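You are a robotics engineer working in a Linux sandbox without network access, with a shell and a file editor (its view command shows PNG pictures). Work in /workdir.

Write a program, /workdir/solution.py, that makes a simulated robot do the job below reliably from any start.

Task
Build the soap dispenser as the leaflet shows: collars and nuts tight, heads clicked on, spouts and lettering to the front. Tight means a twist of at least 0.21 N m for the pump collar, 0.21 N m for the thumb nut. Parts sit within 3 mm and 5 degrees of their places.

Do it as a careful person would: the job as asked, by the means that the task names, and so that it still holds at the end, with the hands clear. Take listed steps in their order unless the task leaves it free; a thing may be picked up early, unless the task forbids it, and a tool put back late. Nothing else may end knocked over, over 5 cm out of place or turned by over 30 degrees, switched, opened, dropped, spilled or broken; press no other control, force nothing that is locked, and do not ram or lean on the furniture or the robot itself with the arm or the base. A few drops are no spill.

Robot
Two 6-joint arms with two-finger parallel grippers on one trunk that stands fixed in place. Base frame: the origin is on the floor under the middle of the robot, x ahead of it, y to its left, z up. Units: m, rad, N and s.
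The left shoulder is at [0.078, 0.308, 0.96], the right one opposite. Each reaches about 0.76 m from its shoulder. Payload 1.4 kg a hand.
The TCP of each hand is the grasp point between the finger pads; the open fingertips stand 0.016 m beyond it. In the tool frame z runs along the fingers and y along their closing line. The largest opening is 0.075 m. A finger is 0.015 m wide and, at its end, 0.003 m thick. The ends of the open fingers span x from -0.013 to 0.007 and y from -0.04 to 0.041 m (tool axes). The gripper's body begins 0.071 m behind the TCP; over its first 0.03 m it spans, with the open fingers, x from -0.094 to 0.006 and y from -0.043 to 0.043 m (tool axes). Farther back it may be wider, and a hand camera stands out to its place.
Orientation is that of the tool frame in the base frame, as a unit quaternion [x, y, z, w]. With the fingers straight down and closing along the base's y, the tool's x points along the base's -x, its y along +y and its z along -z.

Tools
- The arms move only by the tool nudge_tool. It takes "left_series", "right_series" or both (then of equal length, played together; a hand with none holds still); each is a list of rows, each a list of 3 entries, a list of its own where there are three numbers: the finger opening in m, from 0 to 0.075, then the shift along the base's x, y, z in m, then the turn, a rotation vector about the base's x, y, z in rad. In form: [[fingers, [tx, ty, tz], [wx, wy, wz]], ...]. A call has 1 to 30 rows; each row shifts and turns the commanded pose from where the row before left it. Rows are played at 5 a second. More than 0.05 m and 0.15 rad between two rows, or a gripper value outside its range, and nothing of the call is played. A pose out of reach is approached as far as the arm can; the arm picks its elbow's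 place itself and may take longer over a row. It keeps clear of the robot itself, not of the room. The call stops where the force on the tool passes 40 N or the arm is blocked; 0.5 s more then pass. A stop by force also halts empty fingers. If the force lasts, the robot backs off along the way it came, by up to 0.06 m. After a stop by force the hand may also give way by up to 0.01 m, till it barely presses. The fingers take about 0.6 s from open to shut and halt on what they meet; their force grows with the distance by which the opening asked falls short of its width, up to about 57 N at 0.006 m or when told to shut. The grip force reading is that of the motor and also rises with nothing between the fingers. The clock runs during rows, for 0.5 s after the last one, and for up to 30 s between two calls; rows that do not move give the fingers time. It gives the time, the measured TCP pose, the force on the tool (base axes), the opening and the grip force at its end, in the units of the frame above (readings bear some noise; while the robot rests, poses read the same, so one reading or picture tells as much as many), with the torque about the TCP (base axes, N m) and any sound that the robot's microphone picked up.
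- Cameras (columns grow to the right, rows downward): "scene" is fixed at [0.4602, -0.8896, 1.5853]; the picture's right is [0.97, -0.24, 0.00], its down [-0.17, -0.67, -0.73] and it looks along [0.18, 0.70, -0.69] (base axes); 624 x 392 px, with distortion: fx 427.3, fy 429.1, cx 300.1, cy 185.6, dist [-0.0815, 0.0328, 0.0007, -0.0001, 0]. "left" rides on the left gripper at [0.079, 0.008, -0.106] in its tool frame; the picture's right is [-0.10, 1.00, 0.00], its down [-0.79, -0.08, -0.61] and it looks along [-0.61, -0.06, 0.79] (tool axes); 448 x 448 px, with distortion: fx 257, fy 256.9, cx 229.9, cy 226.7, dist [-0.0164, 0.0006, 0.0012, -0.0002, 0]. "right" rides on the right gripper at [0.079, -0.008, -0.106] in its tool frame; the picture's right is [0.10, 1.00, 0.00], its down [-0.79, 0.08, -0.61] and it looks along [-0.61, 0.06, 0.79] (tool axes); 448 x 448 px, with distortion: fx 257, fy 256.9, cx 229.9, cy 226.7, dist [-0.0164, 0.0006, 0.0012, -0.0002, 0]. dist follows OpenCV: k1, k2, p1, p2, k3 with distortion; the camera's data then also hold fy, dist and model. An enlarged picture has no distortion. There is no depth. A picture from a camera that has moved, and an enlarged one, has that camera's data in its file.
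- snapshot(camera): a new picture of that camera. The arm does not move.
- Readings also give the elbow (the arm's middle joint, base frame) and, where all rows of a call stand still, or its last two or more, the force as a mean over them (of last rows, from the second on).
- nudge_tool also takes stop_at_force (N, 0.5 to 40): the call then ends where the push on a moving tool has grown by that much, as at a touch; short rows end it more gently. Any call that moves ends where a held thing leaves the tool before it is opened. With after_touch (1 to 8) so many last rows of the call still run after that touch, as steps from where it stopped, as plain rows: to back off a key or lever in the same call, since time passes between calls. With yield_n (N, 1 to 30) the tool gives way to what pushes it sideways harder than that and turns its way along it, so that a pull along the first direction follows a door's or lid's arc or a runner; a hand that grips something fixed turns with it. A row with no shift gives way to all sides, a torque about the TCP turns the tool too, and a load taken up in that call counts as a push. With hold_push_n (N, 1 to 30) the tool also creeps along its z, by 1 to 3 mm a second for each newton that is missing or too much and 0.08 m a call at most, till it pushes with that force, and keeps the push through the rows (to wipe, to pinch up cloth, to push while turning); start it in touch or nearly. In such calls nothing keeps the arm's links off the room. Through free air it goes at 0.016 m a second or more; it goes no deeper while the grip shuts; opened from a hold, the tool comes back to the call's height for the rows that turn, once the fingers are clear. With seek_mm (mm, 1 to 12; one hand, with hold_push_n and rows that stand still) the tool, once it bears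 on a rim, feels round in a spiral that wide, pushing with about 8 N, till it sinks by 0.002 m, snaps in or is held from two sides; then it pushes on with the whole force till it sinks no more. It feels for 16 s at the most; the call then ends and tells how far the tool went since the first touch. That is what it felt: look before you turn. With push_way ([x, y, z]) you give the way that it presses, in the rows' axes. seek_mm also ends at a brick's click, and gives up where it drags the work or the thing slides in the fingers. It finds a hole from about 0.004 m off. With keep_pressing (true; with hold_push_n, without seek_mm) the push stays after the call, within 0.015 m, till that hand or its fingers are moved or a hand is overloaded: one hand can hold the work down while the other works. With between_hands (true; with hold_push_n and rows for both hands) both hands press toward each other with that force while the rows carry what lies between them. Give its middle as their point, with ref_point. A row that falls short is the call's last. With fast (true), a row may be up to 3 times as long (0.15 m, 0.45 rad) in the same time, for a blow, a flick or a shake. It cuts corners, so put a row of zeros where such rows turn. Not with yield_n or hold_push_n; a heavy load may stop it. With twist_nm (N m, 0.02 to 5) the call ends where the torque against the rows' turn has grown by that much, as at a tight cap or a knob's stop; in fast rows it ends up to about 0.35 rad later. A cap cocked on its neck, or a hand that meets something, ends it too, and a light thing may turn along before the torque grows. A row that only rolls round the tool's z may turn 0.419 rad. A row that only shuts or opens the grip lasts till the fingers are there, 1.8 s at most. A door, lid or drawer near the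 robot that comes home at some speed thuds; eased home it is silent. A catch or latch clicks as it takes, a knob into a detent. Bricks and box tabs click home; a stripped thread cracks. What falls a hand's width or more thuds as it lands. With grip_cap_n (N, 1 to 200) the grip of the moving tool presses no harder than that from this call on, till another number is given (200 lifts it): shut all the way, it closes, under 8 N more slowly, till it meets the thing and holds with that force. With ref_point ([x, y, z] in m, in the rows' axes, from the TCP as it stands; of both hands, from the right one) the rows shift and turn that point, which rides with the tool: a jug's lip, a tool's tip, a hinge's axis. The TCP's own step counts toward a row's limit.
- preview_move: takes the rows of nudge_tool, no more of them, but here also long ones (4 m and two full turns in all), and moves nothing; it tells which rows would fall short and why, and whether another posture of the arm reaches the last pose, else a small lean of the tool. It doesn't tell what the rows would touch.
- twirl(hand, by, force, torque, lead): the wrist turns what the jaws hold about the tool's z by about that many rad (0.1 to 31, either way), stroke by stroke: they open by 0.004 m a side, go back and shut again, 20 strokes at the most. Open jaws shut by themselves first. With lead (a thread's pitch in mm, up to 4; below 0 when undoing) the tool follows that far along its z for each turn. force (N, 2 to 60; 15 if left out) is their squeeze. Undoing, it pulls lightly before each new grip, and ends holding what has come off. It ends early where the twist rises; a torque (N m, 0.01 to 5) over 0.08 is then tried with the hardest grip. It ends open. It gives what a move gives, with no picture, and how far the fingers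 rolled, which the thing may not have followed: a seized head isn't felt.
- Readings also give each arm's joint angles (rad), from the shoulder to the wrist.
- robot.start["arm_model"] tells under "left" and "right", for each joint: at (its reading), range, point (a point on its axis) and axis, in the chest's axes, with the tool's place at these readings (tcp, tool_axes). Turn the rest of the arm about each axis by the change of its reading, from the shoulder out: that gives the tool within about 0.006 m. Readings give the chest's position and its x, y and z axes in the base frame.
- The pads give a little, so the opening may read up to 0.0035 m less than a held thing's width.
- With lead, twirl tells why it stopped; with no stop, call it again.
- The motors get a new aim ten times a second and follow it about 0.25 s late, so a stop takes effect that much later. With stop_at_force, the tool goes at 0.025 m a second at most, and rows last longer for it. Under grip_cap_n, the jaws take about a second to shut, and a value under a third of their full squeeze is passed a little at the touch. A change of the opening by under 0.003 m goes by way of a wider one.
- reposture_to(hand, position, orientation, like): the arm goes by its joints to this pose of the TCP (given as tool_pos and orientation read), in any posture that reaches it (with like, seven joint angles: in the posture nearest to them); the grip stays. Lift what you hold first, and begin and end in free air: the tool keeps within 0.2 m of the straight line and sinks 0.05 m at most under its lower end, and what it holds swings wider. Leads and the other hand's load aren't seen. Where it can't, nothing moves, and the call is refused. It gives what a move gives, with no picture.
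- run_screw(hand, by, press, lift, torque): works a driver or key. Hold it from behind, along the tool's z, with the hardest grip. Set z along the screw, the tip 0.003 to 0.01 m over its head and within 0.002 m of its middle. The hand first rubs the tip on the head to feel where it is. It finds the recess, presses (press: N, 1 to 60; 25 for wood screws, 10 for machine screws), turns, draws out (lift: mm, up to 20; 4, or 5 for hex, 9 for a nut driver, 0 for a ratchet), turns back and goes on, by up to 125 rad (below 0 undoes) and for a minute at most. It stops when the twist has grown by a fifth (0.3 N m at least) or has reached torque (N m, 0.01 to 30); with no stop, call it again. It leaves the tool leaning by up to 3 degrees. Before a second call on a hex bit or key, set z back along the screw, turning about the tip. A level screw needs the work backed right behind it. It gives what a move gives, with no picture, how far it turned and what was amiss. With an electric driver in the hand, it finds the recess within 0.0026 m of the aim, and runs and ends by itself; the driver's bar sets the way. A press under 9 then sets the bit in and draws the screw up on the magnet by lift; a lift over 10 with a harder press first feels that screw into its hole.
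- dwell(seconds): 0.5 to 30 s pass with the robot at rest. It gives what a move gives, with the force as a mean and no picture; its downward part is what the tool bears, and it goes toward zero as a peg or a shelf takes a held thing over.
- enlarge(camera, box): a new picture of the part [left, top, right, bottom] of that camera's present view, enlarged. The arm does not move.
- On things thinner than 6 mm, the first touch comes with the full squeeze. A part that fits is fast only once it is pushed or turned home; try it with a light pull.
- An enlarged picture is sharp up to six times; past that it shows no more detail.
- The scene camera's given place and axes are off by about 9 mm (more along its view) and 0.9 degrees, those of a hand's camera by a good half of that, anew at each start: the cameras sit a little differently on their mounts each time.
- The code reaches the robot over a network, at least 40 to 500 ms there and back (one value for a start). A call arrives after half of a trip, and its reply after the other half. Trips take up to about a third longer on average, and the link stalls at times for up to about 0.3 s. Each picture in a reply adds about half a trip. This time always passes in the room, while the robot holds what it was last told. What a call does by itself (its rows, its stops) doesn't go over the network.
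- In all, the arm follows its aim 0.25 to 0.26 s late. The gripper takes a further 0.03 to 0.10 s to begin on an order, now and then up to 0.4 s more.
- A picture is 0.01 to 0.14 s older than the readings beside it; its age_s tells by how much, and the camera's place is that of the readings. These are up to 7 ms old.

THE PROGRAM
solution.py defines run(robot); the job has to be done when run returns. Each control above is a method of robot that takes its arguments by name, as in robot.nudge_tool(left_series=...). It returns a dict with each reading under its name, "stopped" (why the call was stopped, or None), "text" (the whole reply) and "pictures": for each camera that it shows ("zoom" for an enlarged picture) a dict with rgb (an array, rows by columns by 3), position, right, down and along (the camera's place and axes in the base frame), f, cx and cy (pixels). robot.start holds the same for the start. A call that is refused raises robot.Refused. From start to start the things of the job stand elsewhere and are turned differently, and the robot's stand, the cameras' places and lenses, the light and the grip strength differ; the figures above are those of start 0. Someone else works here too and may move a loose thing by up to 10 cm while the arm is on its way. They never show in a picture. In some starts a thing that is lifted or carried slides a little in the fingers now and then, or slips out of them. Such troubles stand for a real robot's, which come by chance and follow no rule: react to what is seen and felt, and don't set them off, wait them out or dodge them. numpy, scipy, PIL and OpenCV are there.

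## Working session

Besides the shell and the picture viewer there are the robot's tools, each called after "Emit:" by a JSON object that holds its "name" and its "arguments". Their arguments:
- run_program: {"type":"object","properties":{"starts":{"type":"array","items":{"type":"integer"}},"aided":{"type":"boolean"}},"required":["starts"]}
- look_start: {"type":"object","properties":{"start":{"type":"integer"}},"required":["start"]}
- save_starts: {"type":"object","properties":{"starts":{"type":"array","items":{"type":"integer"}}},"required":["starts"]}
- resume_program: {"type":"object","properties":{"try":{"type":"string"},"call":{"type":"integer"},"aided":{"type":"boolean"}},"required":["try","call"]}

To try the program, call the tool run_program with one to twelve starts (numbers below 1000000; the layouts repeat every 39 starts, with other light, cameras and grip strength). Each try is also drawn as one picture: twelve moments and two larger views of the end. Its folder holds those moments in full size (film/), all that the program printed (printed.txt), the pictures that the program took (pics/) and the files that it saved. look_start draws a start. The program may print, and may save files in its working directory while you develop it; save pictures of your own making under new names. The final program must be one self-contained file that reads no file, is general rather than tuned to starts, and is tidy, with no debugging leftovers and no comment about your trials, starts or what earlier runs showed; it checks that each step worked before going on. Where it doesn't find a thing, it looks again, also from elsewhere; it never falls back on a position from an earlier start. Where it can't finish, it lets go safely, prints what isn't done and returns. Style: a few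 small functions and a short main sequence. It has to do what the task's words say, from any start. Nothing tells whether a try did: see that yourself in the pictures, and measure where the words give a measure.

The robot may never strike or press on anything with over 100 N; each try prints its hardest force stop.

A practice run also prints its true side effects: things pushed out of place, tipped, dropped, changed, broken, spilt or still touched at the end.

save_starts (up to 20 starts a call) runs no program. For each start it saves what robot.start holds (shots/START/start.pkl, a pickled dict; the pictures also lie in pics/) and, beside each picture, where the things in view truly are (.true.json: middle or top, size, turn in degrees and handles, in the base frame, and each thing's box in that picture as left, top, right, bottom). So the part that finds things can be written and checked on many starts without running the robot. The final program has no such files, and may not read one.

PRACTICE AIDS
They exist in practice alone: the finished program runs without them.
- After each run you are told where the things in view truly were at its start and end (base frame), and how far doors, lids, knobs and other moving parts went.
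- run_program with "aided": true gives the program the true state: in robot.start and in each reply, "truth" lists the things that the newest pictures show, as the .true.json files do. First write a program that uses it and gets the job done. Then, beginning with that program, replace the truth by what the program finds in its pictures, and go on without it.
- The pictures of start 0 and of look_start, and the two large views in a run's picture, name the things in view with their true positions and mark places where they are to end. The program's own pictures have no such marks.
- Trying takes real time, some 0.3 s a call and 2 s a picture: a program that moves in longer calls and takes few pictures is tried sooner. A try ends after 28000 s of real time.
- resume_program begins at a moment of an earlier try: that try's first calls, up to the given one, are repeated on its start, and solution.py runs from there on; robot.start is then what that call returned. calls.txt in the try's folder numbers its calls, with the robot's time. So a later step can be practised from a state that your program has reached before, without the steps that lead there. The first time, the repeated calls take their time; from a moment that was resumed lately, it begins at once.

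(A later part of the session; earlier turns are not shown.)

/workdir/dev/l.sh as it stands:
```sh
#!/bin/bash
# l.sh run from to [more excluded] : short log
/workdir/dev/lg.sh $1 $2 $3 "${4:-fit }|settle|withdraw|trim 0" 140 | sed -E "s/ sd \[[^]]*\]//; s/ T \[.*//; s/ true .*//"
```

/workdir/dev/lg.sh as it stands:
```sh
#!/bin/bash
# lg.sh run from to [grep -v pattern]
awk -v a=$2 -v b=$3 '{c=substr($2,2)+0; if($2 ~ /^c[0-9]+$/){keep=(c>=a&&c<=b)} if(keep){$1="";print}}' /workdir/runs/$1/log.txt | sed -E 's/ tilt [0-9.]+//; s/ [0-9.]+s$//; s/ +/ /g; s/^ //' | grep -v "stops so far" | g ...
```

Emit:
{"name": "run_program", "arguments": {"starts": [60,68,67,72,59,61,62,64,65,78,79,83]}}

```text
start 60: the program ran to its end; ended at 3601 s after 2049 calls; force stops 0; side effects: none; picture: runs/040_start60/film.png
truly, at the start (base frame, m): dispenser bracket middle [0.5, 0.006, 0.818], turned -91.0 degrees; shampoo plate middle [0.516, 0.358, 0.773], turned -86.0 degrees; shampoo refill middle [0.413, 0.149, 0.812], turned -6.0 degrees; pump insert middle [0.645, -0.223, 0.831], turned -90.0 degrees; conditioner plate middle [0.523, 0.269, 0.773], turned -86.0 degrees; conditioner refill middle [0.624, 0.438, 0.82], turned -152.0 degrees; pump insert middle [0.645, -0.285, 0.831], turned -90.0 degrees; body wash plate middle [0.509, 0.448, 0.773], turned -86.0 degrees; body wash refill middle [0.75, 0.263, 0.812], turned 71.0 degrees; pump insert middle [0.645, -0.347, 0.831], turned -90.0 degrees; lock bar middle [0.441, 0.352, 0.77], turned -86.0 degrees; pump collar middle [0.578, -0.215, 0.766], turned -90.0 degrees; pump head middle [0.507, -0.215, 0.768], turned -90.0 degrees; pump collar middle [0.578, -0.285, 0.766], turned -90.0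 degrees; pump head middle [0.507, -0.285, 0.768], turned -90.0 degrees; pump collar middle [0.578, -0.355, 0.766], turned -90.0 degrees
truly, at the end (base frame, m): dispenser bracket middle [0.462, 0.021, 0.818], turned -76.0 degrees; shampoo plate middle [0.418, 0.081, 0.78], turned -76.0 degrees; shampoo refill middle [0.451, 0.088, 0.817], turned -77.0 degrees; pump insert middle [0.468, 0.022, 0.836], turned -64.0 degrees; conditioner plate middle [0.434, 0.014, 0.78], turned -76.0 degrees; conditioner refill middle [0.468, 0.022, 0.817], turned 102.0 degrees; pump insert middle [0.452, 0.088, 0.836], turned -45.0 degrees; body wash plate middle [0.45, -0.052, 0.78], turned -76.0 degrees; body wash refill middle [0.484, -0.043, 0.817], turned 103.0 degrees; pump insert middle [0.484, -0.043, 0.836], turned -59.0 degrees; lock bar middle [0.467, 0.023, 0.868], turned 104.0 degrees; pump collar middle [0.484, -0.043, 0.875], turned -66.0 degrees; pump head middle [0.507, -0.215, 0.768], turned -90.0 degrees; pump collar middle [0.468, 0.022, 0.875], turned -65.0 degrees; pump head middle [0.507, -0.285, 0.768], turned -90.0 degrees; pump collar middle [0.451, 0.088, 0.875], turned -61.0 degrees
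c1232 nut 2: the nut 2 is not where it should be
c1352 recover: cannot find the nut 2
c1458 recover: cannot find the nut 2
c1584 recover: cannot find the nut 2
c1691 recover: cannot find the nut 2
c1803 recover: cannot find the nut 2
c1916 recover: cannot find the nut 2
c2041 recover: cannot find the nut 2
Stopped, as cannot find the nut 2. Not done: nut 2, head 1, head 2, head 3
t 3601 calls 2049 real 5328

start 68: the program ran to its end; ended at 2322 s after 1482 calls; force stops 0; side effects: none; picture: runs/040_start68/film.png
truly, at the start (base frame, m): dispenser bracket middle [0.513, -0.011, 0.818], turned 123.0 degrees; shampoo plate middle [0.464, 0.356, 0.773], turned -88.0 degrees; shampoo refill middle [0.647, 0.38, 0.812], turned 122.0 degrees; pump insert middle [0.595, -0.223, 0.831], turned -90.0 degrees; conditioner plate middle [0.468, 0.266, 0.773], turned -88.0 degrees; conditioner refill middle [0.521, 0.299, 0.82], turned 163.0 degrees; pump insert middle [0.595, -0.285, 0.831], turned -90.0 degrees; body wash plate middle [0.46, 0.446, 0.773], turned -88.0 degrees; body wash refill middle [0.698, 0.283, 0.812], turned 68.0 degrees; pump insert middle [0.595, -0.347, 0.831], turned -90.0 degrees; lock bar middle [0.389, 0.353, 0.77], turned -88.0 degrees; pump collar middle [0.528, -0.215, 0.766], turned -90.0 degrees; pump head middle [0.457, -0.215, 0.768], turned -90.0 degrees; pump collar middle [0.528, -0.285, 0.766], turned -90.0 degrees; pump head middle [0.457, -0.285, 0.768], turned -90.0 degrees; pump collar middle [0.528, -0.355, 0.766], turned -90.0 degrees
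truly, at the end (base frame, m): dispenser bracket middle [0.412, 0.025, 0.818], turned -91.0 degrees; shampoo plate middle [0.386, 0.094, 0.78], turned -91.0 degrees; shampoo refill middle [0.419, 0.094, 0.817], turned 89.0 degrees; conditioner plate middle [0.383, 0.026, 0.78], turned -91.0 degrees; conditioner refill middle [0.417, 0.026, 0.817], turned 89.0 degrees; pump insert middle [0.418, 0.026, 0.836], turned -48.0 degrees; body wash plate middle [0.383, -0.043, 0.78], turned -91.0 degrees; body wash refill middle [0.416, -0.042, 0.817], turned 89.0 degrees; pump insert middle [0.417, -0.042, 0.836], turned -51.0 degrees; lock bar middle [0.417, 0.025, 0.868], turned 89.0 degrees; pump collar middle [0.416, -0.042, 0.875], turned -59.0 degrees; pump head middle [0.404, -0.042, 0.907], turned -92.0 degrees; pump collar middle [0.417, 0.026, 0.875], turned -57.0 degrees; pump head middle [0.405, 0.027, 0.907], turned -92.0 degrees; pump collar middle [0.419, 0.094, 0.875], turned -61.0 degrees; pump head middle [0.407, 0.094, 0.907], turned -92.0 degrees
c1292 head 1: the head 1 is not where it should be
t 2321 calls 1482 real 4045

start 67: the program ran to its end; ended at 2458 s after 1510 calls; force stops 0; side effects: none; picture: runs/040_start67/film.png
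truly, at the start (base frame, m): dispenser bracket middle [0.59, -0.088, 0.818], turned -88.0 degrees; shampoo plate middle [0.525, 0.23, 0.773], turned -93.0 degrees; shampoo refill middle [0.446, -0.034, 0.812], turned -17.0 degrees; pump insert middle [0.645, -0.323, 0.831], turned -90.0 degrees; conditioner plate middle [0.521, 0.14, 0.773], turned -93.0 degrees; conditioner refill middle [0.762, 0.15, 0.812], turned 24.0 degrees; pump insert middle [0.645, -0.385, 0.831], turned -90.0 degrees; body wash plate middle [0.529, 0.32, 0.773], turned -93.0 degrees; body wash refill middle [0.599, 0.452, 0.771], turned -159.0 degrees; pump insert middle [0.645, -0.447, 0.831], turned -90.0 degrees; lock bar middle [0.45, 0.234, 0.77], turned -93.0 degrees; pump collar middle [0.578, -0.315, 0.766], turned -90.0 degrees; pump head middle [0.507, -0.315, 0.768], turned -90.0 degrees; pump collar middle [0.578, -0.385, 0.766], turned -90.0 degrees; pump head middle [0.507, -0.385, 0.768], turned -90.0 degrees; pump collar middle [0.578, -0.455, 0.766], turned -90.0 degrees
truly, at the end (base frame, m): dispenser bracket middle [0.434, -0.08, 0.818], turned -92.0 degrees; shampoo refill middle [0.443, -0.012, 0.817], turned -92.0 degrees; conditioner plate middle [0.406, -0.08, 0.78], turned -92.0 degrees; conditioner refill middle [0.44, -0.08, 0.817], turned -93.0 degrees; pump insert middle [0.44, -0.08, 0.836], turned -49.0 degrees; body wash plate middle [0.403, -0.148, 0.78], turned -92.0 degrees; body wash refill middle [0.437, -0.148, 0.817], turned 87.0 degrees; pump insert middle [0.437, -0.148, 0.836], turned -47.0 degrees; lock bar middle [0.44, -0.08, 0.868], turned -92.0 degrees; pump collar middle [0.437, -0.148, 0.875], turned -75.0 degrees; pump head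 middle [0.424, -0.147, 0.907], turned -92.0 degrees; pump collar middle [0.44, -0.08, 0.875], turned -71.0 degrees; pump head middle [0.427, -0.08, 0.907], turned -92.0 degrees; pump collar middle [0.443, -0.012, 0.875], turned -70.0 degrees; pump head middle [0.43, -0.011, 0.907], turned -92.0 degrees; thumb nut middle [0.435, -0.205, 0.879], turned -101.0 degrees
t 2458 calls 1510 real 4205

start 72: the program ran to its end; ended at 2525 s after 1572 calls; force stops 0; side effects: none; picture: runs/040_start72/film.png
truly, at the start (base frame, m): dispenser bracket middle [0.523, -0.175, 0.818], turned 169.0 degrees; shampoo plate middle [0.518, 0.224, 0.773], turned -87.0 degrees; shampoo refill middle [0.594, 0.002, 0.812], turned 43.0 degrees; pump insert middle [0.645, -0.323, 0.831], turned -90.0 degrees; conditioner plate middle [0.522, 0.134, 0.773], turned -87.0 degrees; conditioner refill middle [0.734, 0.283, 0.812], turned 138.0 degrees; pump insert middle [0.645, -0.385, 0.831], turned -90.0 degrees; body wash plate middle [0.513, 0.314, 0.773], turned -87.0 degrees; body wash refill middle [0.724, 0.151, 0.812], turned -28.0 degrees; pump insert middle [0.645, -0.447, 0.831], turned -90.0 degrees; lock bar middle [0.443, 0.22, 0.77], turned -87.0 degrees; pump collar middle [0.578, -0.315, 0.766], turned -90.0 degrees; pump head middle [0.507, -0.315, 0.768], turned -90.0 degrees; pump collar middle [0.578, -0.385, 0.766], turned -90.0 degrees; pump head middle [0.507, -0.385, 0.768], turned -90.0 degrees; pump collar middle [0.578, -0.455, 0.766], turned -90.0 degrees
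truly, at the end (base frame, m): dispenser bracket middle [0.444, -0.067, 0.818], turned -98.0 degrees; shampoo plate middle [0.426, 0.003, 0.78], turned -98.0 degrees; shampoo refill middle [0.46, 0.0, 0.817], turned 82.0 degrees; pump insert middle [0.461, 0.0, 0.836], turned -56.0 degrees; conditioner plate middle [0.416, -0.062, 0.78], turned -98.0 degrees; conditioner refill middle [0.451, -0.068, 0.817], turned 82.0 degrees; pump insert middle [0.451, -0.067, 0.836], turned -51.0 degrees; body wash plate middle [0.406, -0.131, 0.78], turned -98.0 degrees; body wash refill middle [0.441, -0.135, 0.817], turned -99.0 degrees; pump insert middle [0.441, -0.135, 0.836], turned -37.0 degrees; lock bar middle [0.45, -0.068, 0.868], turned -98.0 degrees; pump collar middle [0.441, -0.135, 0.875], turned -80.0 degrees; pump head middle [0.428, -0.133, 0.907], turned -98.0 degrees; pump collar middle [0.451, -0.068, 0.875], turned -67.0 degrees; pump head middle [0.438, -0.065, 0.907], turned -99.0 degrees; pump collar middle [0.46, 0.0, 0.875], turned -72.0 degrees
t 2525 calls 1572 real 4350

start 59: the program ran to its end; ended at 2711 s after 1503 calls; force stops 0; side effects: none; picture: runs/040_start59/film.png
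truly, at the start (base frame, m): dispenser bracket middle [0.424, -0.032, 0.818], turned 141.0 degrees; shampoo plate middle [0.422, 0.344, 0.773], turned -88.0 degrees; shampoo refill middle [0.477, 0.573, 0.774], turned -68.0 degrees; pump insert middle [0.545, -0.223, 0.831], turned -90.0 degrees; conditioner plate middle [0.425, 0.254, 0.773], turned -88.0 degrees; pump insert middle [0.545, -0.285, 0.831], turned -90.0 degrees; body wash plate middle [0.418, 0.434, 0.773], turned -88.0 degrees; pump insert middle [0.545, -0.347, 0.831], turned -90.0 degrees; lock bar middle [0.347, 0.341, 0.77], turned -88.0 degrees; pump collar middle [0.478, -0.215, 0.766], turned -90.0 degrees; pump head middle [0.407, -0.215, 0.768], turned -90.0 degrees; pump collar middle [0.478, -0.285, 0.766], turned -90.0 degrees; pump head middle [0.407, -0.285, 0.768], turned -90.0 degrees; pump collar middle [0.478, -0.355, 0.766], turned -90.0 degrees; pump head middle [0.407, -0.355, 0.768], turned -90.0 degrees; thumb nut middle [0.345, -0.25, 0.765], turned -90.0 degrees
truly, at the end (base frame, m): dispenser bracket middle [0.406, 0.01, 0.818], turned -94.0 degrees; shampoo plate middle [0.383, 0.079, 0.78], turned -94.0 degrees; shampoo refill middle [0.417, 0.078, 0.817], turned -94.0 degrees; pump insert middle [0.413, 0.01, 0.836], turned -63.0 degrees; conditioner plate middle [0.378, 0.012, 0.78], turned -94.0 degrees; conditioner refill middle [0.413, 0.01, 0.817], turned 86.0 degrees; pump insert middle [0.417, 0.078, 0.836], turned -51.0 degrees; body wash plate middle [0.374, -0.056, 0.78], turned -94.0 degrees; body wash refill middle [0.408, -0.058, 0.817], turned -94.0 degrees; pump insert middle [0.409, -0.058, 0.836], turned -48.0 degrees; lock bar middle [0.412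, 0.01, 0.868], turned 87.0 degrees; pump collar middle [0.417, 0.078, 0.875], turned -65.0 degrees; pump head middle [0.4, 0.011, 0.907], turned -94.0 degrees; pump collar middle [0.413, 0.01, 0.875], turned -62.0 degrees; pump head middle [0.396, -0.056, 0.907], turned -95.0 degrees; pump collar middle [0.408, -0.058, 0.875], turned -68.0 degrees
c1044 nut 1: the nut 1 cannot be lined up with its seat
t 2710 calls 1503 real 4790

start 61: the program ran to its end; ended at 2251 s after 1630 calls; force stops 0; side effects: none; picture: runs/040_start61/film.png
truly, at the start (base frame, m): dispenser bracket middle [0.514, 0.075, 0.818], turned -86.0 degrees; shampoo plate middle [0.478, 0.375, 0.773], turned -90.0 degrees; shampoo refill middle [0.417, 0.103, 0.812], turned -56.0 degrees; pump insert middle [0.595, -0.173, 0.831], turned -90.0 degrees; conditioner plate middle [0.478, 0.285, 0.773], turned -90.0 degrees; conditioner refill middle [0.58, 0.29, 0.82], turned -168.0 degrees; pump insert middle [0.595, -0.235, 0.831], turned -90.0 degrees; body wash plate middle [0.478, 0.465, 0.773], turned -90.0 degrees; body wash refill middle [0.586, 0.591, 0.812], turned 57.0 degrees; pump insert middle [0.595, -0.297, 0.831], turned -90.0 degrees; lock bar middle [0.403, 0.375, 0.77], turned -90.0 degrees; pump collar middle [0.528, -0.165, 0.766], turned -90.0 degrees; pump head middle [0.457, -0.165, 0.768], turned -90.0 degrees; pump collar middle [0.528, -0.235, 0.766], turned -90.0 degrees; pump head middle [0.457, -0.235, 0.768], turned -90.0 degrees; pump collar middle [0.528, -0.305, 0.766], turned -90.0 degrees
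truly, at the end (base frame, m): dispenser bracket middle [0.393, 0.045, 0.818], turned -94.0 degrees; shampoo plate middle [0.369, 0.114, 0.78], turned -94.0 degrees; shampoo refill middle [0.404, 0.113, 0.817], turned -94.0 degrees; pump insert middle [0.399, 0.045, 0.836], turned -63.0 degrees; conditioner plate middle [0.365, 0.046, 0.78], turned -94.0 degrees; conditioner refill middle [0.399, 0.045, 0.817], turned 86.0 degrees; pump insert middle [0.404, 0.113, 0.836], turned -48.0 degrees; body wash plate middle [0.361, -0.021, 0.78], turned -94.0 degrees; body wash refill middle [0.395, -0.023, 0.817], turned -94.0 degrees; pump insert middle [0.395, -0.023, 0.836], turned -53.0 degrees; lock bar middle [0.399, 0.045, 0.868], turned 86.0 degrees; pump collar middle [0.399, 0.045, 0.875], turned -61.0 degrees; pump head middle [0.391, 0.114, 0.907], turned -94.0 degrees; pump collar middle [0.395, -0.023, 0.875], turned -64.0 degrees; pump head middle [0.382, -0.022, 0.907], turned -94.0 degrees; pump collar middle [0.404, 0.113, 0.875], turned -53.0 degrees
c738 collar 2: the collar 2 has come down beside its seat
c1352 head 1: the head 1 is not where it should be
c1416 head 1: the head 1 cannot be lined up with its seat
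t 2251 calls 1630 real 4092

start 62: the program ran to its end; ended at 2939 s after 1667 calls; force stops 0; side effects: none; picture: runs/040_start62/film.png
truly, at the start (base frame, m): dispenser bracket middle [0.41, -0.135, 0.818], turned 94.0 degrees; shampoo refill middle [0.55, -0.157, 0.812], turned -173.0 degrees; pump insert middle [0.595, -0.373, 0.831], turned -90.0 degrees; conditioner plate middle [0.468, 0.081, 0.773], turned -89.0 degrees; conditioner refill middle [0.666, 0.175, 0.812], turned 42.0 degrees; pump insert middle [0.595, -0.435, 0.831], turned -90.0 degrees; body wash plate middle [0.466, 0.261, 0.773], turned -89.0 degrees; body wash refill middle [0.526, 0.4, 0.812], turned -36.0 degrees; pump insert middle [0.595, -0.497, 0.831], turned -90.0 degrees; lock bar middle [0.392, 0.17, 0.77], turned -89.0 degrees; pump collar middle [0.528, -0.365, 0.766], turned -90.0 degrees; pump head middle [0.457, -0.365, 0.768], turned -90.0 degrees; pump collar middle [0.528, -0.435, 0.766], turned -90.0 degrees; pump head middle [0.457, -0.435, 0.768], turned -90.0 degrees; pump collar middle [0.528, -0.505, 0.766], turned -90.0 degrees; pump head middle [0.457, -0.505, 0.768], turned -90.0 degrees
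truly, at the end (base frame, m): dispenser bracket middle [0.377, -0.115, 0.818], turned -99.0 degrees; pump insert middle [0.394, -0.047, 0.836], turned -55.0 degrees; conditioner plate middle [0.349, -0.111, 0.78], turned -99.0 degrees; conditioner refill middle [0.384, -0.115, 0.817], turned 81.0 degrees; pump insert middle [0.383, -0.116, 0.836], turned -56.0 degrees; body wash plate middle [0.34, -0.178, 0.78], turned -99.0 degrees; body wash refill middle [0.373, -0.183, 0.817], turned -99.0 degrees; pump insert middle [0.373, -0.182, 0.836], turned -54.0 degrees; lock bar middle [0.383, -0.115, 0.868], turned -99.0 degrees; pump collar middle [0.373, -0.183, 0.875], turned -80.0 degrees; pump head middle [0.37, -0.114, 0.907], turned -99.0 degrees; pump collar middle [0.384, -0.115, 0.875], turned -79.0 degrees; pump head middle [0.36, -0.18, 0.907], turned -99.0 degrees; pump collar middle [0.394, -0.048, 0.875], turned -63.0 degrees; pump head middle [0.381, -0.046, 0.907], turned -98.0 degrees; thumb nut middle [0.365, -0.238, 0.879], turned -91.0 degrees
t 2938 calls 1667 real 5111

start 64: the program ran to its end; ended at 2200 s after 1396 calls; force stops 0; side effects: none; picture: runs/040_start64/film.png
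truly, at the start (base frame, m): dispenser bracket middle [0.375, -0.084, 0.818], turned -106.0 degrees; shampoo plate middle [0.378, 0.225, 0.773], turned -90.0 degrees; shampoo refill middle [0.586, 0.201, 0.812], turned 143.0 degrees; pump insert middle [0.495, -0.323, 0.831], turned -90.0 degrees; conditioner plate middle [0.378, 0.135, 0.773], turned -90.0 degrees; conditioner refill middle [0.585, 0.266, 0.771], turned -116.0 degrees; pump insert middle [0.495, -0.385, 0.831], turned -90.0 degrees; body wash plate middle [0.378, 0.315, 0.773], turned -90.0 degrees; body wash refill middle [0.546, 0.091, 0.812], turned -69.0 degrees; pump insert middle [0.495, -0.447, 0.831], turned -90.0 degrees; lock bar middle [0.303, 0.225, 0.77], turned -90.0 degrees; pump collar middle [0.428, -0.315, 0.766], turned -90.0 degrees; pump head middle [0.357, -0.315, 0.768], turned -90.0 degrees; pump collar middle [0.428, -0.385, 0.766], turned -90.0 degrees; pump head middle [0.357, -0.385, 0.768], turned -90.0 degrees; pump collar middle [0.428, -0.455, 0.766], turned -90.0 degrees
truly, at the end (base frame, m): dispenser bracket middle [0.375, -0.084, 0.818], turned -106.0 degrees; shampoo plate middle [0.367, -0.012, 0.78], turned -105.0 degrees; conditioner plate middle [0.348, -0.076, 0.78], turned -106.0 degrees; conditioner refill middle [0.381, -0.086, 0.817], turned -106.0 degrees; pump insert middle [0.382, -0.086, 0.836], turned -45.0 degrees; body wash plate middle [0.329, -0.142, 0.78], turned -106.0 degrees; body wash refill middle [0.363, -0.151, 0.817], turned -106.0 degrees; pump insert middle [0.363, -0.151, 0.836], turned -47.0 degrees; lock bar middle [0.381, -0.085, 0.868], turned -105.0 degrees; pump collar middle [0.363, -0.151, 0.875], turned -78.0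 degrees; pump head middle [0.369, -0.082, 0.907], turned -106.0 degrees; pump collar middle [0.381, -0.086, 0.875], turned -74.0 degrees; pump head middle [0.35, -0.147, 0.907], turned -106.0 degrees; thumb nut middle [0.347, -0.205, 0.879], turned -45.0 degrees; wall socket switch middle [0.369, 0.641, 1.076], turned to 0.0 degrees (shut 0.0, open 14.0); pump board middle [0.395, -0.385, 0.812], turned -90.0 degrees
truly, parts that move: wall socket switch turns from 0 (shut) to 14 (open) degrees: 0 at the start, 0 to 0 on the way, 0 at the end
t 2200 calls 1396 real 3916

start 65: the program ran to its end; ended at 2534 s after 1544 calls; force stops 0; side effects: none; picture: runs/040_start65/film.png
truly, at the start (base frame, m): dispenser bracket middle [0.427, -0.09, 0.818], turned 30.0 degrees; shampoo plate middle [0.428, 0.275, 0.773], turned -90.0 degrees; shampoo refill middle [0.556, 0.508, 0.774], turned -93.0 degrees; pump insert middle [0.545, -0.273, 0.831], turned -90.0 degrees; conditioner plate middle [0.428, 0.185, 0.773], turned -90.0 degrees; conditioner refill middle [0.549, 0.3, 0.82], turned -151.0 degrees; pump insert middle [0.545, -0.335, 0.831], turned -90.0 degrees; body wash plate middle [0.428, 0.365, 0.773], turned -90.0 degrees; body wash refill middle [0.661, 0.269, 0.812], turned 70.0 degrees; pump insert middle [0.545, -0.397, 0.831], turned -90.0 degrees; lock bar middle [0.353, 0.275, 0.77], turned -90.0 degrees; pump collar middle [0.478, -0.265, 0.766], turned -90.0 degrees; pump head middle [0.407, -0.265, 0.768], turned -90.0 degrees; pump collar middle [0.478, -0.335, 0.766], turned -90.0 degrees; pump head middle [0.407, -0.335, 0.768], turned -90.0 degrees; pump collar middle [0.478, -0.405, 0.766], turned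 -90.0 degrees
truly, at the end (base frame, m): dispenser bracket middle [0.391, -0.05, 0.818], turned -86.0 degrees; shampoo plate middle [0.359, 0.015, 0.78], turned -86.0 degrees; shampoo refill middle [0.393, 0.018, 0.817], turned -86.0 degrees; conditioner plate middle [0.363, -0.052, 0.78], turned -86.0 degrees; conditioner refill middle [0.398, -0.049, 0.817], turned 94.0 degrees; pump insert middle [0.398, -0.049, 0.836], turned -56.0 degrees; body wash plate middle [0.368, -0.12, 0.78], turned -86.0 degrees; body wash refill middle [0.403, -0.117, 0.817], turned 94.0 degrees; pump insert middle [0.403, -0.118, 0.836], turned -39.0 degrees; lock bar middle [0.397, -0.05, 0.868], turned -86.0 degrees; pump collar middle [0.403, -0.117, 0.875], turned -68.0 degrees; pump head middle [0.39, -0.118, 0.908], turned -86.0 degrees; pump collar middle [0.398, -0.049, 0.875], turned -69.0 degrees; pump head middle [0.381, 0.018, 0.908], turned -86.0 degrees; pump collar middle [0.393, 0.018, 0.875], turned -55.0 degrees; pump head middle [0.385, -0.05, 0.908], turned -86.0 degrees
t 2534 calls 1544 real 4358

start 78: the program ran to its end; ended at 2544 s after 1593 calls; force stops 0; side effects: none; picture: runs/040_start78/film.png
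truly, at the start (base frame, m): dispenser bracket middle [0.604, -0.101, 0.818], turned -94.0 degrees; shampoo plate middle [0.562, 0.242, 0.773], turned -94.0 degrees; shampoo refill middle [0.426, -0.025, 0.812], turned 60.0 degrees; pump insert middle [0.645, -0.323, 0.831], turned -90.0 degrees; conditioner refill middle [0.645, 0.27, 0.82], turned -176.0 degrees; pump insert middle [0.645, -0.385, 0.831], turned -90.0 degrees; body wash plate middle [0.568, 0.332, 0.773], turned -94.0 degrees; body wash refill middle [0.754, 0.148, 0.771], turned -128.0 degrees; pump insert middle [0.645, -0.447, 0.831], turned -90.0 degrees; lock bar middle [0.487, 0.247, 0.77], turned -94.0 degrees; pump collar middle [0.578, -0.315, 0.766], turned -90.0 degrees; pump head middle [0.507, -0.315, 0.768], turned -90.0 degrees; pump collar middle [0.578, -0.385, 0.766], turned -90.0 degrees; pump head middle [0.507, -0.385, 0.768], turned -90.0 degrees; pump collar middle [0.578, -0.455, 0.766], turned -90.0 degrees; pump head middle [0.507, -0.455, 0.768], turned -90.0 degrees
truly, at the end (base frame, m): dispenser bracket middle [0.444, -0.079, 0.818], turned -92.0 degrees; shampoo plate middle [0.419, -0.011, 0.78], turned -92.0 degrees; shampoo refill middle [0.453, -0.011, 0.817], turned 88.0 degrees; conditioner plate middle [0.416, -0.078, 0.78], turned -92.0 degrees; conditioner refill middle [0.451, -0.079, 0.817], turned 87.0 degrees; pump insert middle [0.451, -0.078, 0.836], turned -60.0 degrees; body wash plate middle [0.413, -0.146, 0.78], turned -92.0 degrees; body wash refill middle [0.448, -0.147, 0.817], turned -92.0 degrees; pump insert middle [0.449, -0.146, 0.836], turned -46.0 degrees; lock bar middle [0.45, -0.079, 0.868], turned -92.0 degrees; pump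 collar middle [0.448, -0.147, 0.875], turned -75.0 degrees; pump head middle [0.436, -0.146, 0.908], turned -92.0 degrees; pump collar middle [0.451, -0.079, 0.875], turned -76.0 degrees; pump head middle [0.441, -0.01, 0.907], turned -92.0 degrees; pump collar middle [0.453, -0.011, 0.875], turned -67.0 degrees; pump head middle [0.438, -0.078, 0.907], turned -92.0 degrees
c351 orange refill: the orange refill is not where it should be
t 2544 calls 1593 real 4506

start 79: the program ran to its end; ended at 2230 s after 1497 calls; force stops 0; side effects: none; picture: runs/040_start79/film.png
truly, at the start (base frame, m): dispenser bracket middle [0.375, -0.098, 0.818], turned 75.0 degrees; shampoo plate middle [0.428, 0.225, 0.773], turned -90.0 degrees; shampoo refill middle [0.649, 0.242, 0.812], turned 115.0 degrees; pump insert middle [0.545, -0.323, 0.831], turned -90.0 degrees; conditioner plate middle [0.428, 0.135, 0.773], turned -90.0 degrees; conditioner refill middle [0.614, 0.143, 0.812], turned 11.0 degrees; pump insert middle [0.545, -0.385, 0.831], turned -90.0 degrees; body wash plate middle [0.428, 0.315, 0.773], turned -90.0 degrees; body wash refill middle [0.487, 0.007, 0.771], turned -38.0 degrees; pump insert middle [0.545, -0.447, 0.831], turned -90.0 degrees; lock bar middle [0.353, 0.225, 0.77], turned -90.0 degrees; pump collar middle [0.478, -0.315, 0.766], turned -90.0 degrees; pump head middle [0.407, -0.315, 0.768], turned -90.0 degrees; pump collar middle [0.478, -0.385, 0.766], turned -90.0 degrees; pump head middle [0.407, -0.385, 0.768], turned -90.0 degrees; pump collar middle [0.478, -0.455, 0.766], turned -90.0 degrees
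truly, at the end (base frame, m): dispenser bracket middle [0.356, -0.098, 0.818], turned -82.0 degrees; shampoo plate middle [0.319, -0.034, 0.78], turned -82.0 degrees; shampoo refill middle [0.353, -0.029, 0.817], turned 97.0 degrees; pump insert middle [0.372, -0.165, 0.836], turned -68.0 degrees; conditioner plate middle [0.328, -0.102, 0.78], turned -83.0 degrees; conditioner refill middle [0.362, -0.097, 0.817], turned -83.0 degrees; pump insert middle [0.353, -0.029, 0.836], turned -39.0 degrees; body wash plate middle [0.337, -0.169, 0.78], turned -82.0 degrees; body wash refill middle [0.371, -0.164, 0.817], turned 97.0 degrees; pump insert middle [0.362, -0.097, 0.836], turned -40.0 degrees; lock bar middle [0.361, -0.096, 0.868], turned -82.0 degrees; pump collar middle [0.362, -0.097, 0.875], turned -65.0 degrees; pump head middle [0.359, -0.166, 0.907], turned -82.0 degrees; pump collar middle [0.371, -0.164, 0.875], turned -82.0 degrees; pump head middle [0.34, -0.031, 0.907], turned -82.0 degrees; pump collar middle [0.353, -0.029, 0.875], turned -66.0 degrees
c932 lock bar: the left arm was stopped in row 5 (left hand): the held thing left the tool; the commanded
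c950 lock bar: the left arm was stopped in row 10 (left hand): the held thing left the tool; the commande
t 2230 calls 1497 real 3830

start 83: the program ran to its end; ended at 1025 s after 633 calls; force stops 0; side effects: none; picture: runs/040_start83/film.png
truly, at the start (base frame, m): dispenser bracket middle [0.421, -0.101, 0.818], turned -163.0 degrees; shampoo plate middle [0.418, 0.308, 0.773], turned -90.0 degrees; shampoo refill middle [0.651, 0.15, 0.812], turned -28.0 degrees; pump insert middle [0.545, -0.273, 0.831], turned -90.0 degrees; conditioner plate middle [0.418, 0.218, 0.773], turned -90.0 degrees; conditioner refill middle [0.601, 0.246, 0.812], turned -35.0 degrees; pump insert middle [0.545, -0.335, 0.831], turned -90.0 degrees; body wash plate middle [0.418, 0.398, 0.773], turned -90.0 degrees; body wash refill middle [0.332, 0.065, 0.812], turned -120.0 degrees; pump insert middle [0.545, -0.397, 0.831], turned -90.0 degrees; lock bar middle [0.343, 0.308, 0.77], turned -90.0 degrees; pump collar middle [0.478, -0.265, 0.766], turned -90.0 degrees; pump head middle [0.407, -0.265, 0.768], turned -90.0 degrees; pump collar middle [0.478, -0.335, 0.766], turned -90.0 degrees; pump head middle [0.407, -0.335, 0.768], turned -90.0 degrees; pump collar middle [0.478, -0.405, 0.766], turned -90.0 degrees
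truly, at the end (base frame, m): dispenser bracket middle [0.403, -0.013, 0.818], turned -91.0 degrees; shampoo plate middle [0.422, 0.308, 0.784], turned -90.0 degrees; shampoo refill middle [0.651, 0.15, 0.812], turned -28.0 degrees; pump insert middle [0.545, -0.273, 0.831], turned -90.0 degrees; conditioner plate middle [0.375, -0.012, 0.78], turned -91.0 degrees; conditioner refill middle [0.601, 0.246, 0.812], turned -35.0 degrees; pump insert middle [0.545, -0.335, 0.831], turned -90.0 degrees; body wash plate middle [0.374, -0.08, 0.78], turned -91.0 degrees; body wash refill middle [0.339, 0.528, 0.812], turned -49.0 degrees; pump insert middle [0.545, -0.397, 0.831], turned -90.0 degrees; lock bar middle [0.343, 0.308, 0.77], turned -90.0 degrees; pump collar middle [0.478, -0.265, 0.766], turned -90.0 degrees; pump head middle [0.407, -0.265, 0.768], turned -90.0 degrees; pump collar middle [0.478, -0.335, 0.766], turned -90.0 degrees; pump head middle [0.407, -0.335, 0.768], turned -90.0 degrees; pump collar middle [0.478, -0.405, 0.766], turned -90.0 degrees
c289 green plate: the green plate is not where it should be
c338 green plate: the green plate is not where it should be
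c382 green plate: the green plate is not where it should be
c426 green plate: the green plate has come down beside its seat
c469 green plate: the green plate is not where it should be
c525 green plate: the green plate is not where it should be
c566 green plate: the green plate is not where it should be
c611 green plate: the green plate has come down beside its seat
Stopped, as the green plate has come down beside its seat. Not done: green plate, orange refill, purple refill, green refill, insert 1, insert 2, insert 3, collar 1, collar 2, collar 3, lock bar, nut 1, nut 2, head 1, head 2, head 3
t 1025 calls 633 real 1412
```

```bash
cd /workdir; dev/l.sh 040_start83 255 340 xxx | grep -v "check_br\|FAILED\|fit . \(purple\|orange\) plate" | cut -c1-140| head -90
```

```text
c255 fit r bracket OK sc 0.43 tint 0.85 n 809 sur 1.5 moved (-0.03 -0.18 0.24 | 0.09 -0.02 0.06)
c255 fit r green plate OK sc 0.39 tint 0.40 n 102 sur 3.8 moved (-0.69 0.26 0.75 | 0.15 0.45 0.18)
c256 fit l bracket OK sc 0.46 tint 0.80 n 544 sur 3.9 moved (-0.18 0.31 0.12 | 0.03 0.05 0.04)
c256 fit l green plate OK sc 0.41 tint 0.89 n 290 sur 0.6 moved (0.05 -0.01 0.02 | -0.10 0.02 -0.11)
c256 SEAT green plate True (-0.1 1.0 19.7 | -0.3 0.3 -0.1)
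c259 trim 3 (3.07 -3.80 -4.74 | -0.63 -1.32 0.10) -> (0.13 -0.10 1.97 | 0.01 -0.83 0.28)
c260 fit l bracket OK sc 0.35 tint 0.81 n 545 sur 8.3 moved (0.76 -0.48 0.89 | -0.09 -0.05 -0.11)
c260 fit l green plate OK sc 0.40 tint 0.89 n 279 sur 1.1 moved (0.06 -0.01 0.02 | -0.02 -0.09 -0.04)
c260 SEAT green plate True (-0.1 -0.2 12.4 | -0.2 0.5 -0.2)
c265 trim 4 (4.41 -2.98 -3.47 | -0.78 -1.37 0.03) -> (0.23 -0.50 -2.30 | 0.06 -0.64 -0.19)
c266 fit l bracket OK sc 0.44 tint 0.83 n 552 sur 3.2 moved (0.09 0.18 0.31 | 0.03 -0.02 0.04)
c266 fit l green plate OK sc 0.39 tint 0.89 n 281 sur 0.5 moved (0.03 -0.00 -0.01 | -0.07 0.07 -0.08)
c266 SEAT green plate True (2.2 -1.8 16.9 | -0.9 -0.2 0.0)
c276 sink 10.9 4 True 10 moved (-3.28 1.57 -13.29 | 1.12 1.26 -0.10) F [-2.1, 2.6, 1.7]
c276 push_home
c285 sink 8.6 2 False 9 moved (0.77 0.25 -5.24 | 0.07 0.23 0.15) F [-3.3, 2.5, 5.9]
c286 fit r bracket OK sc 0.45 tint 0.87 n 621 sur 0.4 moved (0.13 -0.77 -0.09 | -0.01 -0.04 -0.01)
c286 fit r green plate BAD none moved (0.00 0.00 0.00 | 0.00 0.00 0.00)
c287 fit l bracket OK sc 0.44 tint 0.71 n 662 sur 5.2 moved (-1.29 0.05 -0.87 | -0.04 0.26 0.00)
c287 fit l green plate BAD sc 0.18 tint 0.80 n 136 sur 0.1 moved (0.00 0.00 0.00 | 0.00 0.00 0.00)
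c287 SEAT green plate False (0.4 0.4 -0.7 | 0.1 1.1 0.1)
c288 SLID green plate
c288 fit l green plate BAD sc 0.15 tint 0.08 n 468 sur 8.5 moved (0.00 0.00 0.00 | 0.00 0.00 0.00)
c289 fit l green plate BAD sc 0.14 tint 0.08 n 343 sur 4.4 moved (0.00 0.00 0.00 | 0.00 0.00 0.00)
c289 TROUBLE in push_home the green plate is not where it should be
c289 recover
c295 grip 49.8 -> 49.6 0N
c299 fit r bracket OK sc 0.42 tint 0.96 n 1008 sur 1.9 moved (0.18 -1.20 0.32 | 0.17 -0.23 -0.00)
c299 plan green plate left w43 z24 yaw 0 pitch 25 slack 0.24 -> yaw -1 pitch 21 slack 1.06 final
c299 enter left
c302 fit l green plate OK sc 0.43 tint 0.89 n 349 sur 0.5 moved (-0.51 0.04 0.33 | -0.02 -0.33 -0.14)
c302 post_observer left
c304 fit r bracket OK sc 0.38 tint 0.79 n 924 sur 4.6 moved (-0.30 1.98 -0.89 | -0.04 0.30 -0.09)
c304 fit r green plate OK sc 0.18 tint 1.00 n 32 sur 0.2 moved (-0.81 0.07 -0.01 | 0.06 0.12 0.11)
c305 fit l bracket OK sc 0.42 tint 0.89 n 699 sur 2.0 moved (0.14 -0.72 1.06 | -0.21 -0.05 0.08)
c305 fit l green plate OK sc 0.38 tint 0.89 n 108 sur 0.8 moved (0.04 -0.03 -0.13 | -0.04 -0.06 -0.02)
c305 SEAT green plate True (-5.0 -3.3 27.8 | -0.2 -0.1 -0.3)
c307 fit r bracket OK sc 0.38 tint 1.00 n 574 sur 0.4 moved (-0.12 0.09 0.19 | 0.02 0.01 0.01)
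c307 fit r green plate OK sc 0.48 tint 0.75 n 109 sur 2.9 moved (-0.39 -0.01 -0.01 | 0.21 0.33 0.37)
c308 fit l bracket OK sc 0.46 tint 0.82 n 541 sur 3.2 moved (0.06 0.13 0.18 | -0.00 0.02 0.09)
c308 fit l green plate OK sc 0.40 tint 0.89 n 287 sur 0.2 moved (0.03 -0.00 0.02 | -0.04 -0.06 -0.09)
c308 SEAT green plate True (-0.1 -0.8 19.0 | 0.1 0.1 0.2)
c314 trim 6 (2.85 -1.74 -4.01 | -0.90 -1.01 -0.22) -> (-0.18 0.72 1.64 | -0.59 -0.46 -0.02)
c315 fit l bracket OK sc 0.43 tint 0.83 n 550 sur 1.3 moved (-0.58 -0.26 -0.29 | -0.04 0.11 0.01)
c315 fit l green plate OK sc 0.32 tint 0.89 n 279 sur 0.2 moved (0.00 -0.00 0.02 | -0.03 -0.05 -0.08)
c315 SEAT green plate True (1.9 -1.5 13.8 | 0.2 -0.1 0.0)
c317 trim 2 (-0.95 0.67 1.25 | -0.51 -0.24 -0.01) -> (0.51 -0.11 1.34 | -0.74 -0.57 0.02)
c318 fit l bracket OK sc 0.41 tint 0.82 n 590 sur 0.9 moved (0.01 -0.11 0.15 | 0.01 -0.01 0.07)
c318 fit l green plate OK sc 0.43 tint 0.89 n 280 sur 0.2 moved (0.00 -0.00 0.01 | -0.05 -0.04 -0.07)
c318 SEAT green plate True (0.7 -0.5 13.8 | 0.3 0.1 -0.1)
c327 sink 7.8 4 True 9 moved (-0.95 0.17 -8.44 | 0.53 0.60 -0.08) F [-2.4, 1.5, 2.2]
c327 push_home
c334 sink 5.6 2 False 6 moved (-0.79 -0.90 -1.66 | -0.08 0.11 -0.24) F [-4.8, 3.4, 6.2]
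c335 fit r bracket OK sc 0.37 tint 1.00 n 520 sur 2.3 moved (0.30 0.92 -0.38 | -0.02 0.03 -0.18)
c335 fit r green plate BAD none moved (0.00 0.00 0.00 | 0.00 0.00 0.00)
c336 fit l bracket OK sc 0.46 tint 0.76 n 660 sur 10.0 moved (-1.10 -2.38 -0.03 | -0.27 0.17 -0.00)
c336 fit l green plate BAD sc 0.19 tint 0.80 n 137 sur 0.2 moved (0.00 0.00 0.00 | 0.00 0.00 0.00)
c336 SEAT green plate False (0.6 -0.1 -0.7 | 0.2 -0.2 -0.0)
c337 SLID green plate
c337 fit l green plate BAD sc 0.15 tint 0.00 n 471 sur 8.7 moved (0.00 0.00 0.00 | 0.00 0.00 0.00)
c338 fit l green plate BAD sc 0.18 tint 0.00 n 397 sur 20.4 moved (0.00 0.00 0.00 | 0.00 0.00 0.00)
c338 TROUBLE in push_home the green plate is not where it should be
c338 recover
```

```bash
cd /workdir; dev/l.sh 040_start60 1222 1352 xxx | grep -v "check_br\|FAILED" | cut -c1-140| head -50; grep "discover . nut" runs/040_start60/log.txt | head -3 | cut -c1-140
```

```text
c1223 sink 5.9 2 False 5 moved (0.33 0.43 -0.56 | -0.13 0.06 -0.01) F [-8.3, -3.9, 3.5]
c1224 fit l bracket BAD sc 0.24 tint 1.00 n 12 sur 0.1 moved (0.00 0.00 0.00 | 0.00 0.00 0.00)
c1224 fit l collar 3 OK sc 0.44 tint 1.00 n 134 sur 1.3 moved (-1.12 -1.01 0.19 | -0.02 -0.05 -0.08)
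c1224 fit l lock bar OK sc 0.49 tint 1.00 n 407 sur 1.1 moved (-0.03 -0.22 -0.11 | 0.06 0.00 -0.05)
c1224 fit l nut 2 BAD sc 0.41 tint 1.00 n 38 sur 1.8 moved (0.00 0.00 0.00 | 0.00 0.00 0.00)
c1225 fit r bracket BAD none moved (0.00 0.00 0.00 | 0.00 0.00 0.00)
c1225 fit r collar 3 BAD sc 0.00 tint 0.00 n 44 sur 0.0 moved (0.00 0.00 0.00 | 0.00 0.00 0.00)
c1225 fit r lock bar BAD sc 0.13 tint 1.00 n 215 sur 5.9 moved (0.00 0.00 0.00 | 0.00 0.00 0.00)
c1225 fit r nut 2 OK sc 0.52 tint 1.00 n 178 sur 0.2 moved (-0.01 0.00 0.05 | 0.04 -0.03 -0.03)
c1225 SEAT nut 2 True (1.0 0.6 9.4 | -1.0 1.1 0.0)
c1225 let_go right
c1227 > heard: thud
c1227 grip 41.3 -> 41.2 0N
c1230 fit r bracket BAD sc 0.00 tint 0.00 n 0 sur 0.0 moved (0.00 0.00 0.00 | 0.00 0.00 0.00)
c1230 fit r collar 3 BAD sc 0.03 tint 1.00 n 31 sur 3.5 moved (0.00 0.00 0.00 | 0.00 0.00 0.00)
c1230 fit r lock bar OK sc 0.44 tint 1.00 n 253 sur 15.1 moved (-5.30 -1.49 -2.58 | -0.08 0.66 -0.30)
c1230 fit r nut 2 BAD sc 0.03 tint 0.00 n 266 sur 7.0 moved (0.00 0.00 0.00 | 0.00 0.00 0.00)
c1230 SEAT nut 2 False (0.0 0.0 9.4 | 0.0 0.0 0.0)
c1231 fit r nut 2 BAD sc 0.04 tint 0.00 n 374 sur 7.9 moved (0.00 0.00 0.00 | 0.00 0.00 0.00)
c1232 fit r nut 2 BAD sc 0.09 tint 0.00 n 384 sur 5.2 moved (0.00 0.00 0.00 | 0.00 0.00 0.00)
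c1232 TROUBLE in push_home the nut 2 is not where it should be
c1232 recover
c1234 grip 54.4 -> 54.6 0N
c1237 grip 53.2 -> 53.3 0N
c1238 lose nut 2
c1241 fit l bracket OK sc 0.41 tint 0.92 n 299 sur 2.3 moved (10.22 -3.93 -0.48 | 0.07 0.03 0.38)
c1241 find_again nut 2
c1244 discover r nut 2 none
c1246 discover r nut 2 none
c1248 discover r nut 2 none
c1251 discover l nut 2 none
c1253 discover l nut 2 none
c1255 discover l nut 2 none
c1255 comb
c1257 discover l nut 2 none
c1260 discover r nut 2 none
c1263 discover l nut 2 none
c1266 discover r nut 2 none
c1269 discover l nut 2 none
c1272 discover r nut 2 none
c1275 discover l nut 2 none
c1278 discover r nut 2 none
c1281 discover l nut 2 none
c1283 discover l nut 2 none
c1285 discover l nut 2 none
c1288 discover r nut 2 none
c1291 discover l nut 2 none
c1294 discover r nut 2 none
c1297 discover l nut 2 none
c1300 discover r nut 2 none
  69.6 c42  discover r nut 1 sc 0.65 tint 0.83 n 41 sur 5.1 (441.0 -248.7 757.9 | 0.0 0.0 -2.3)  0.1s
  69.6 c42  discover r nut 2 none   0.0s
  74.5 c44  discover r nut 2 none   0.0s
```

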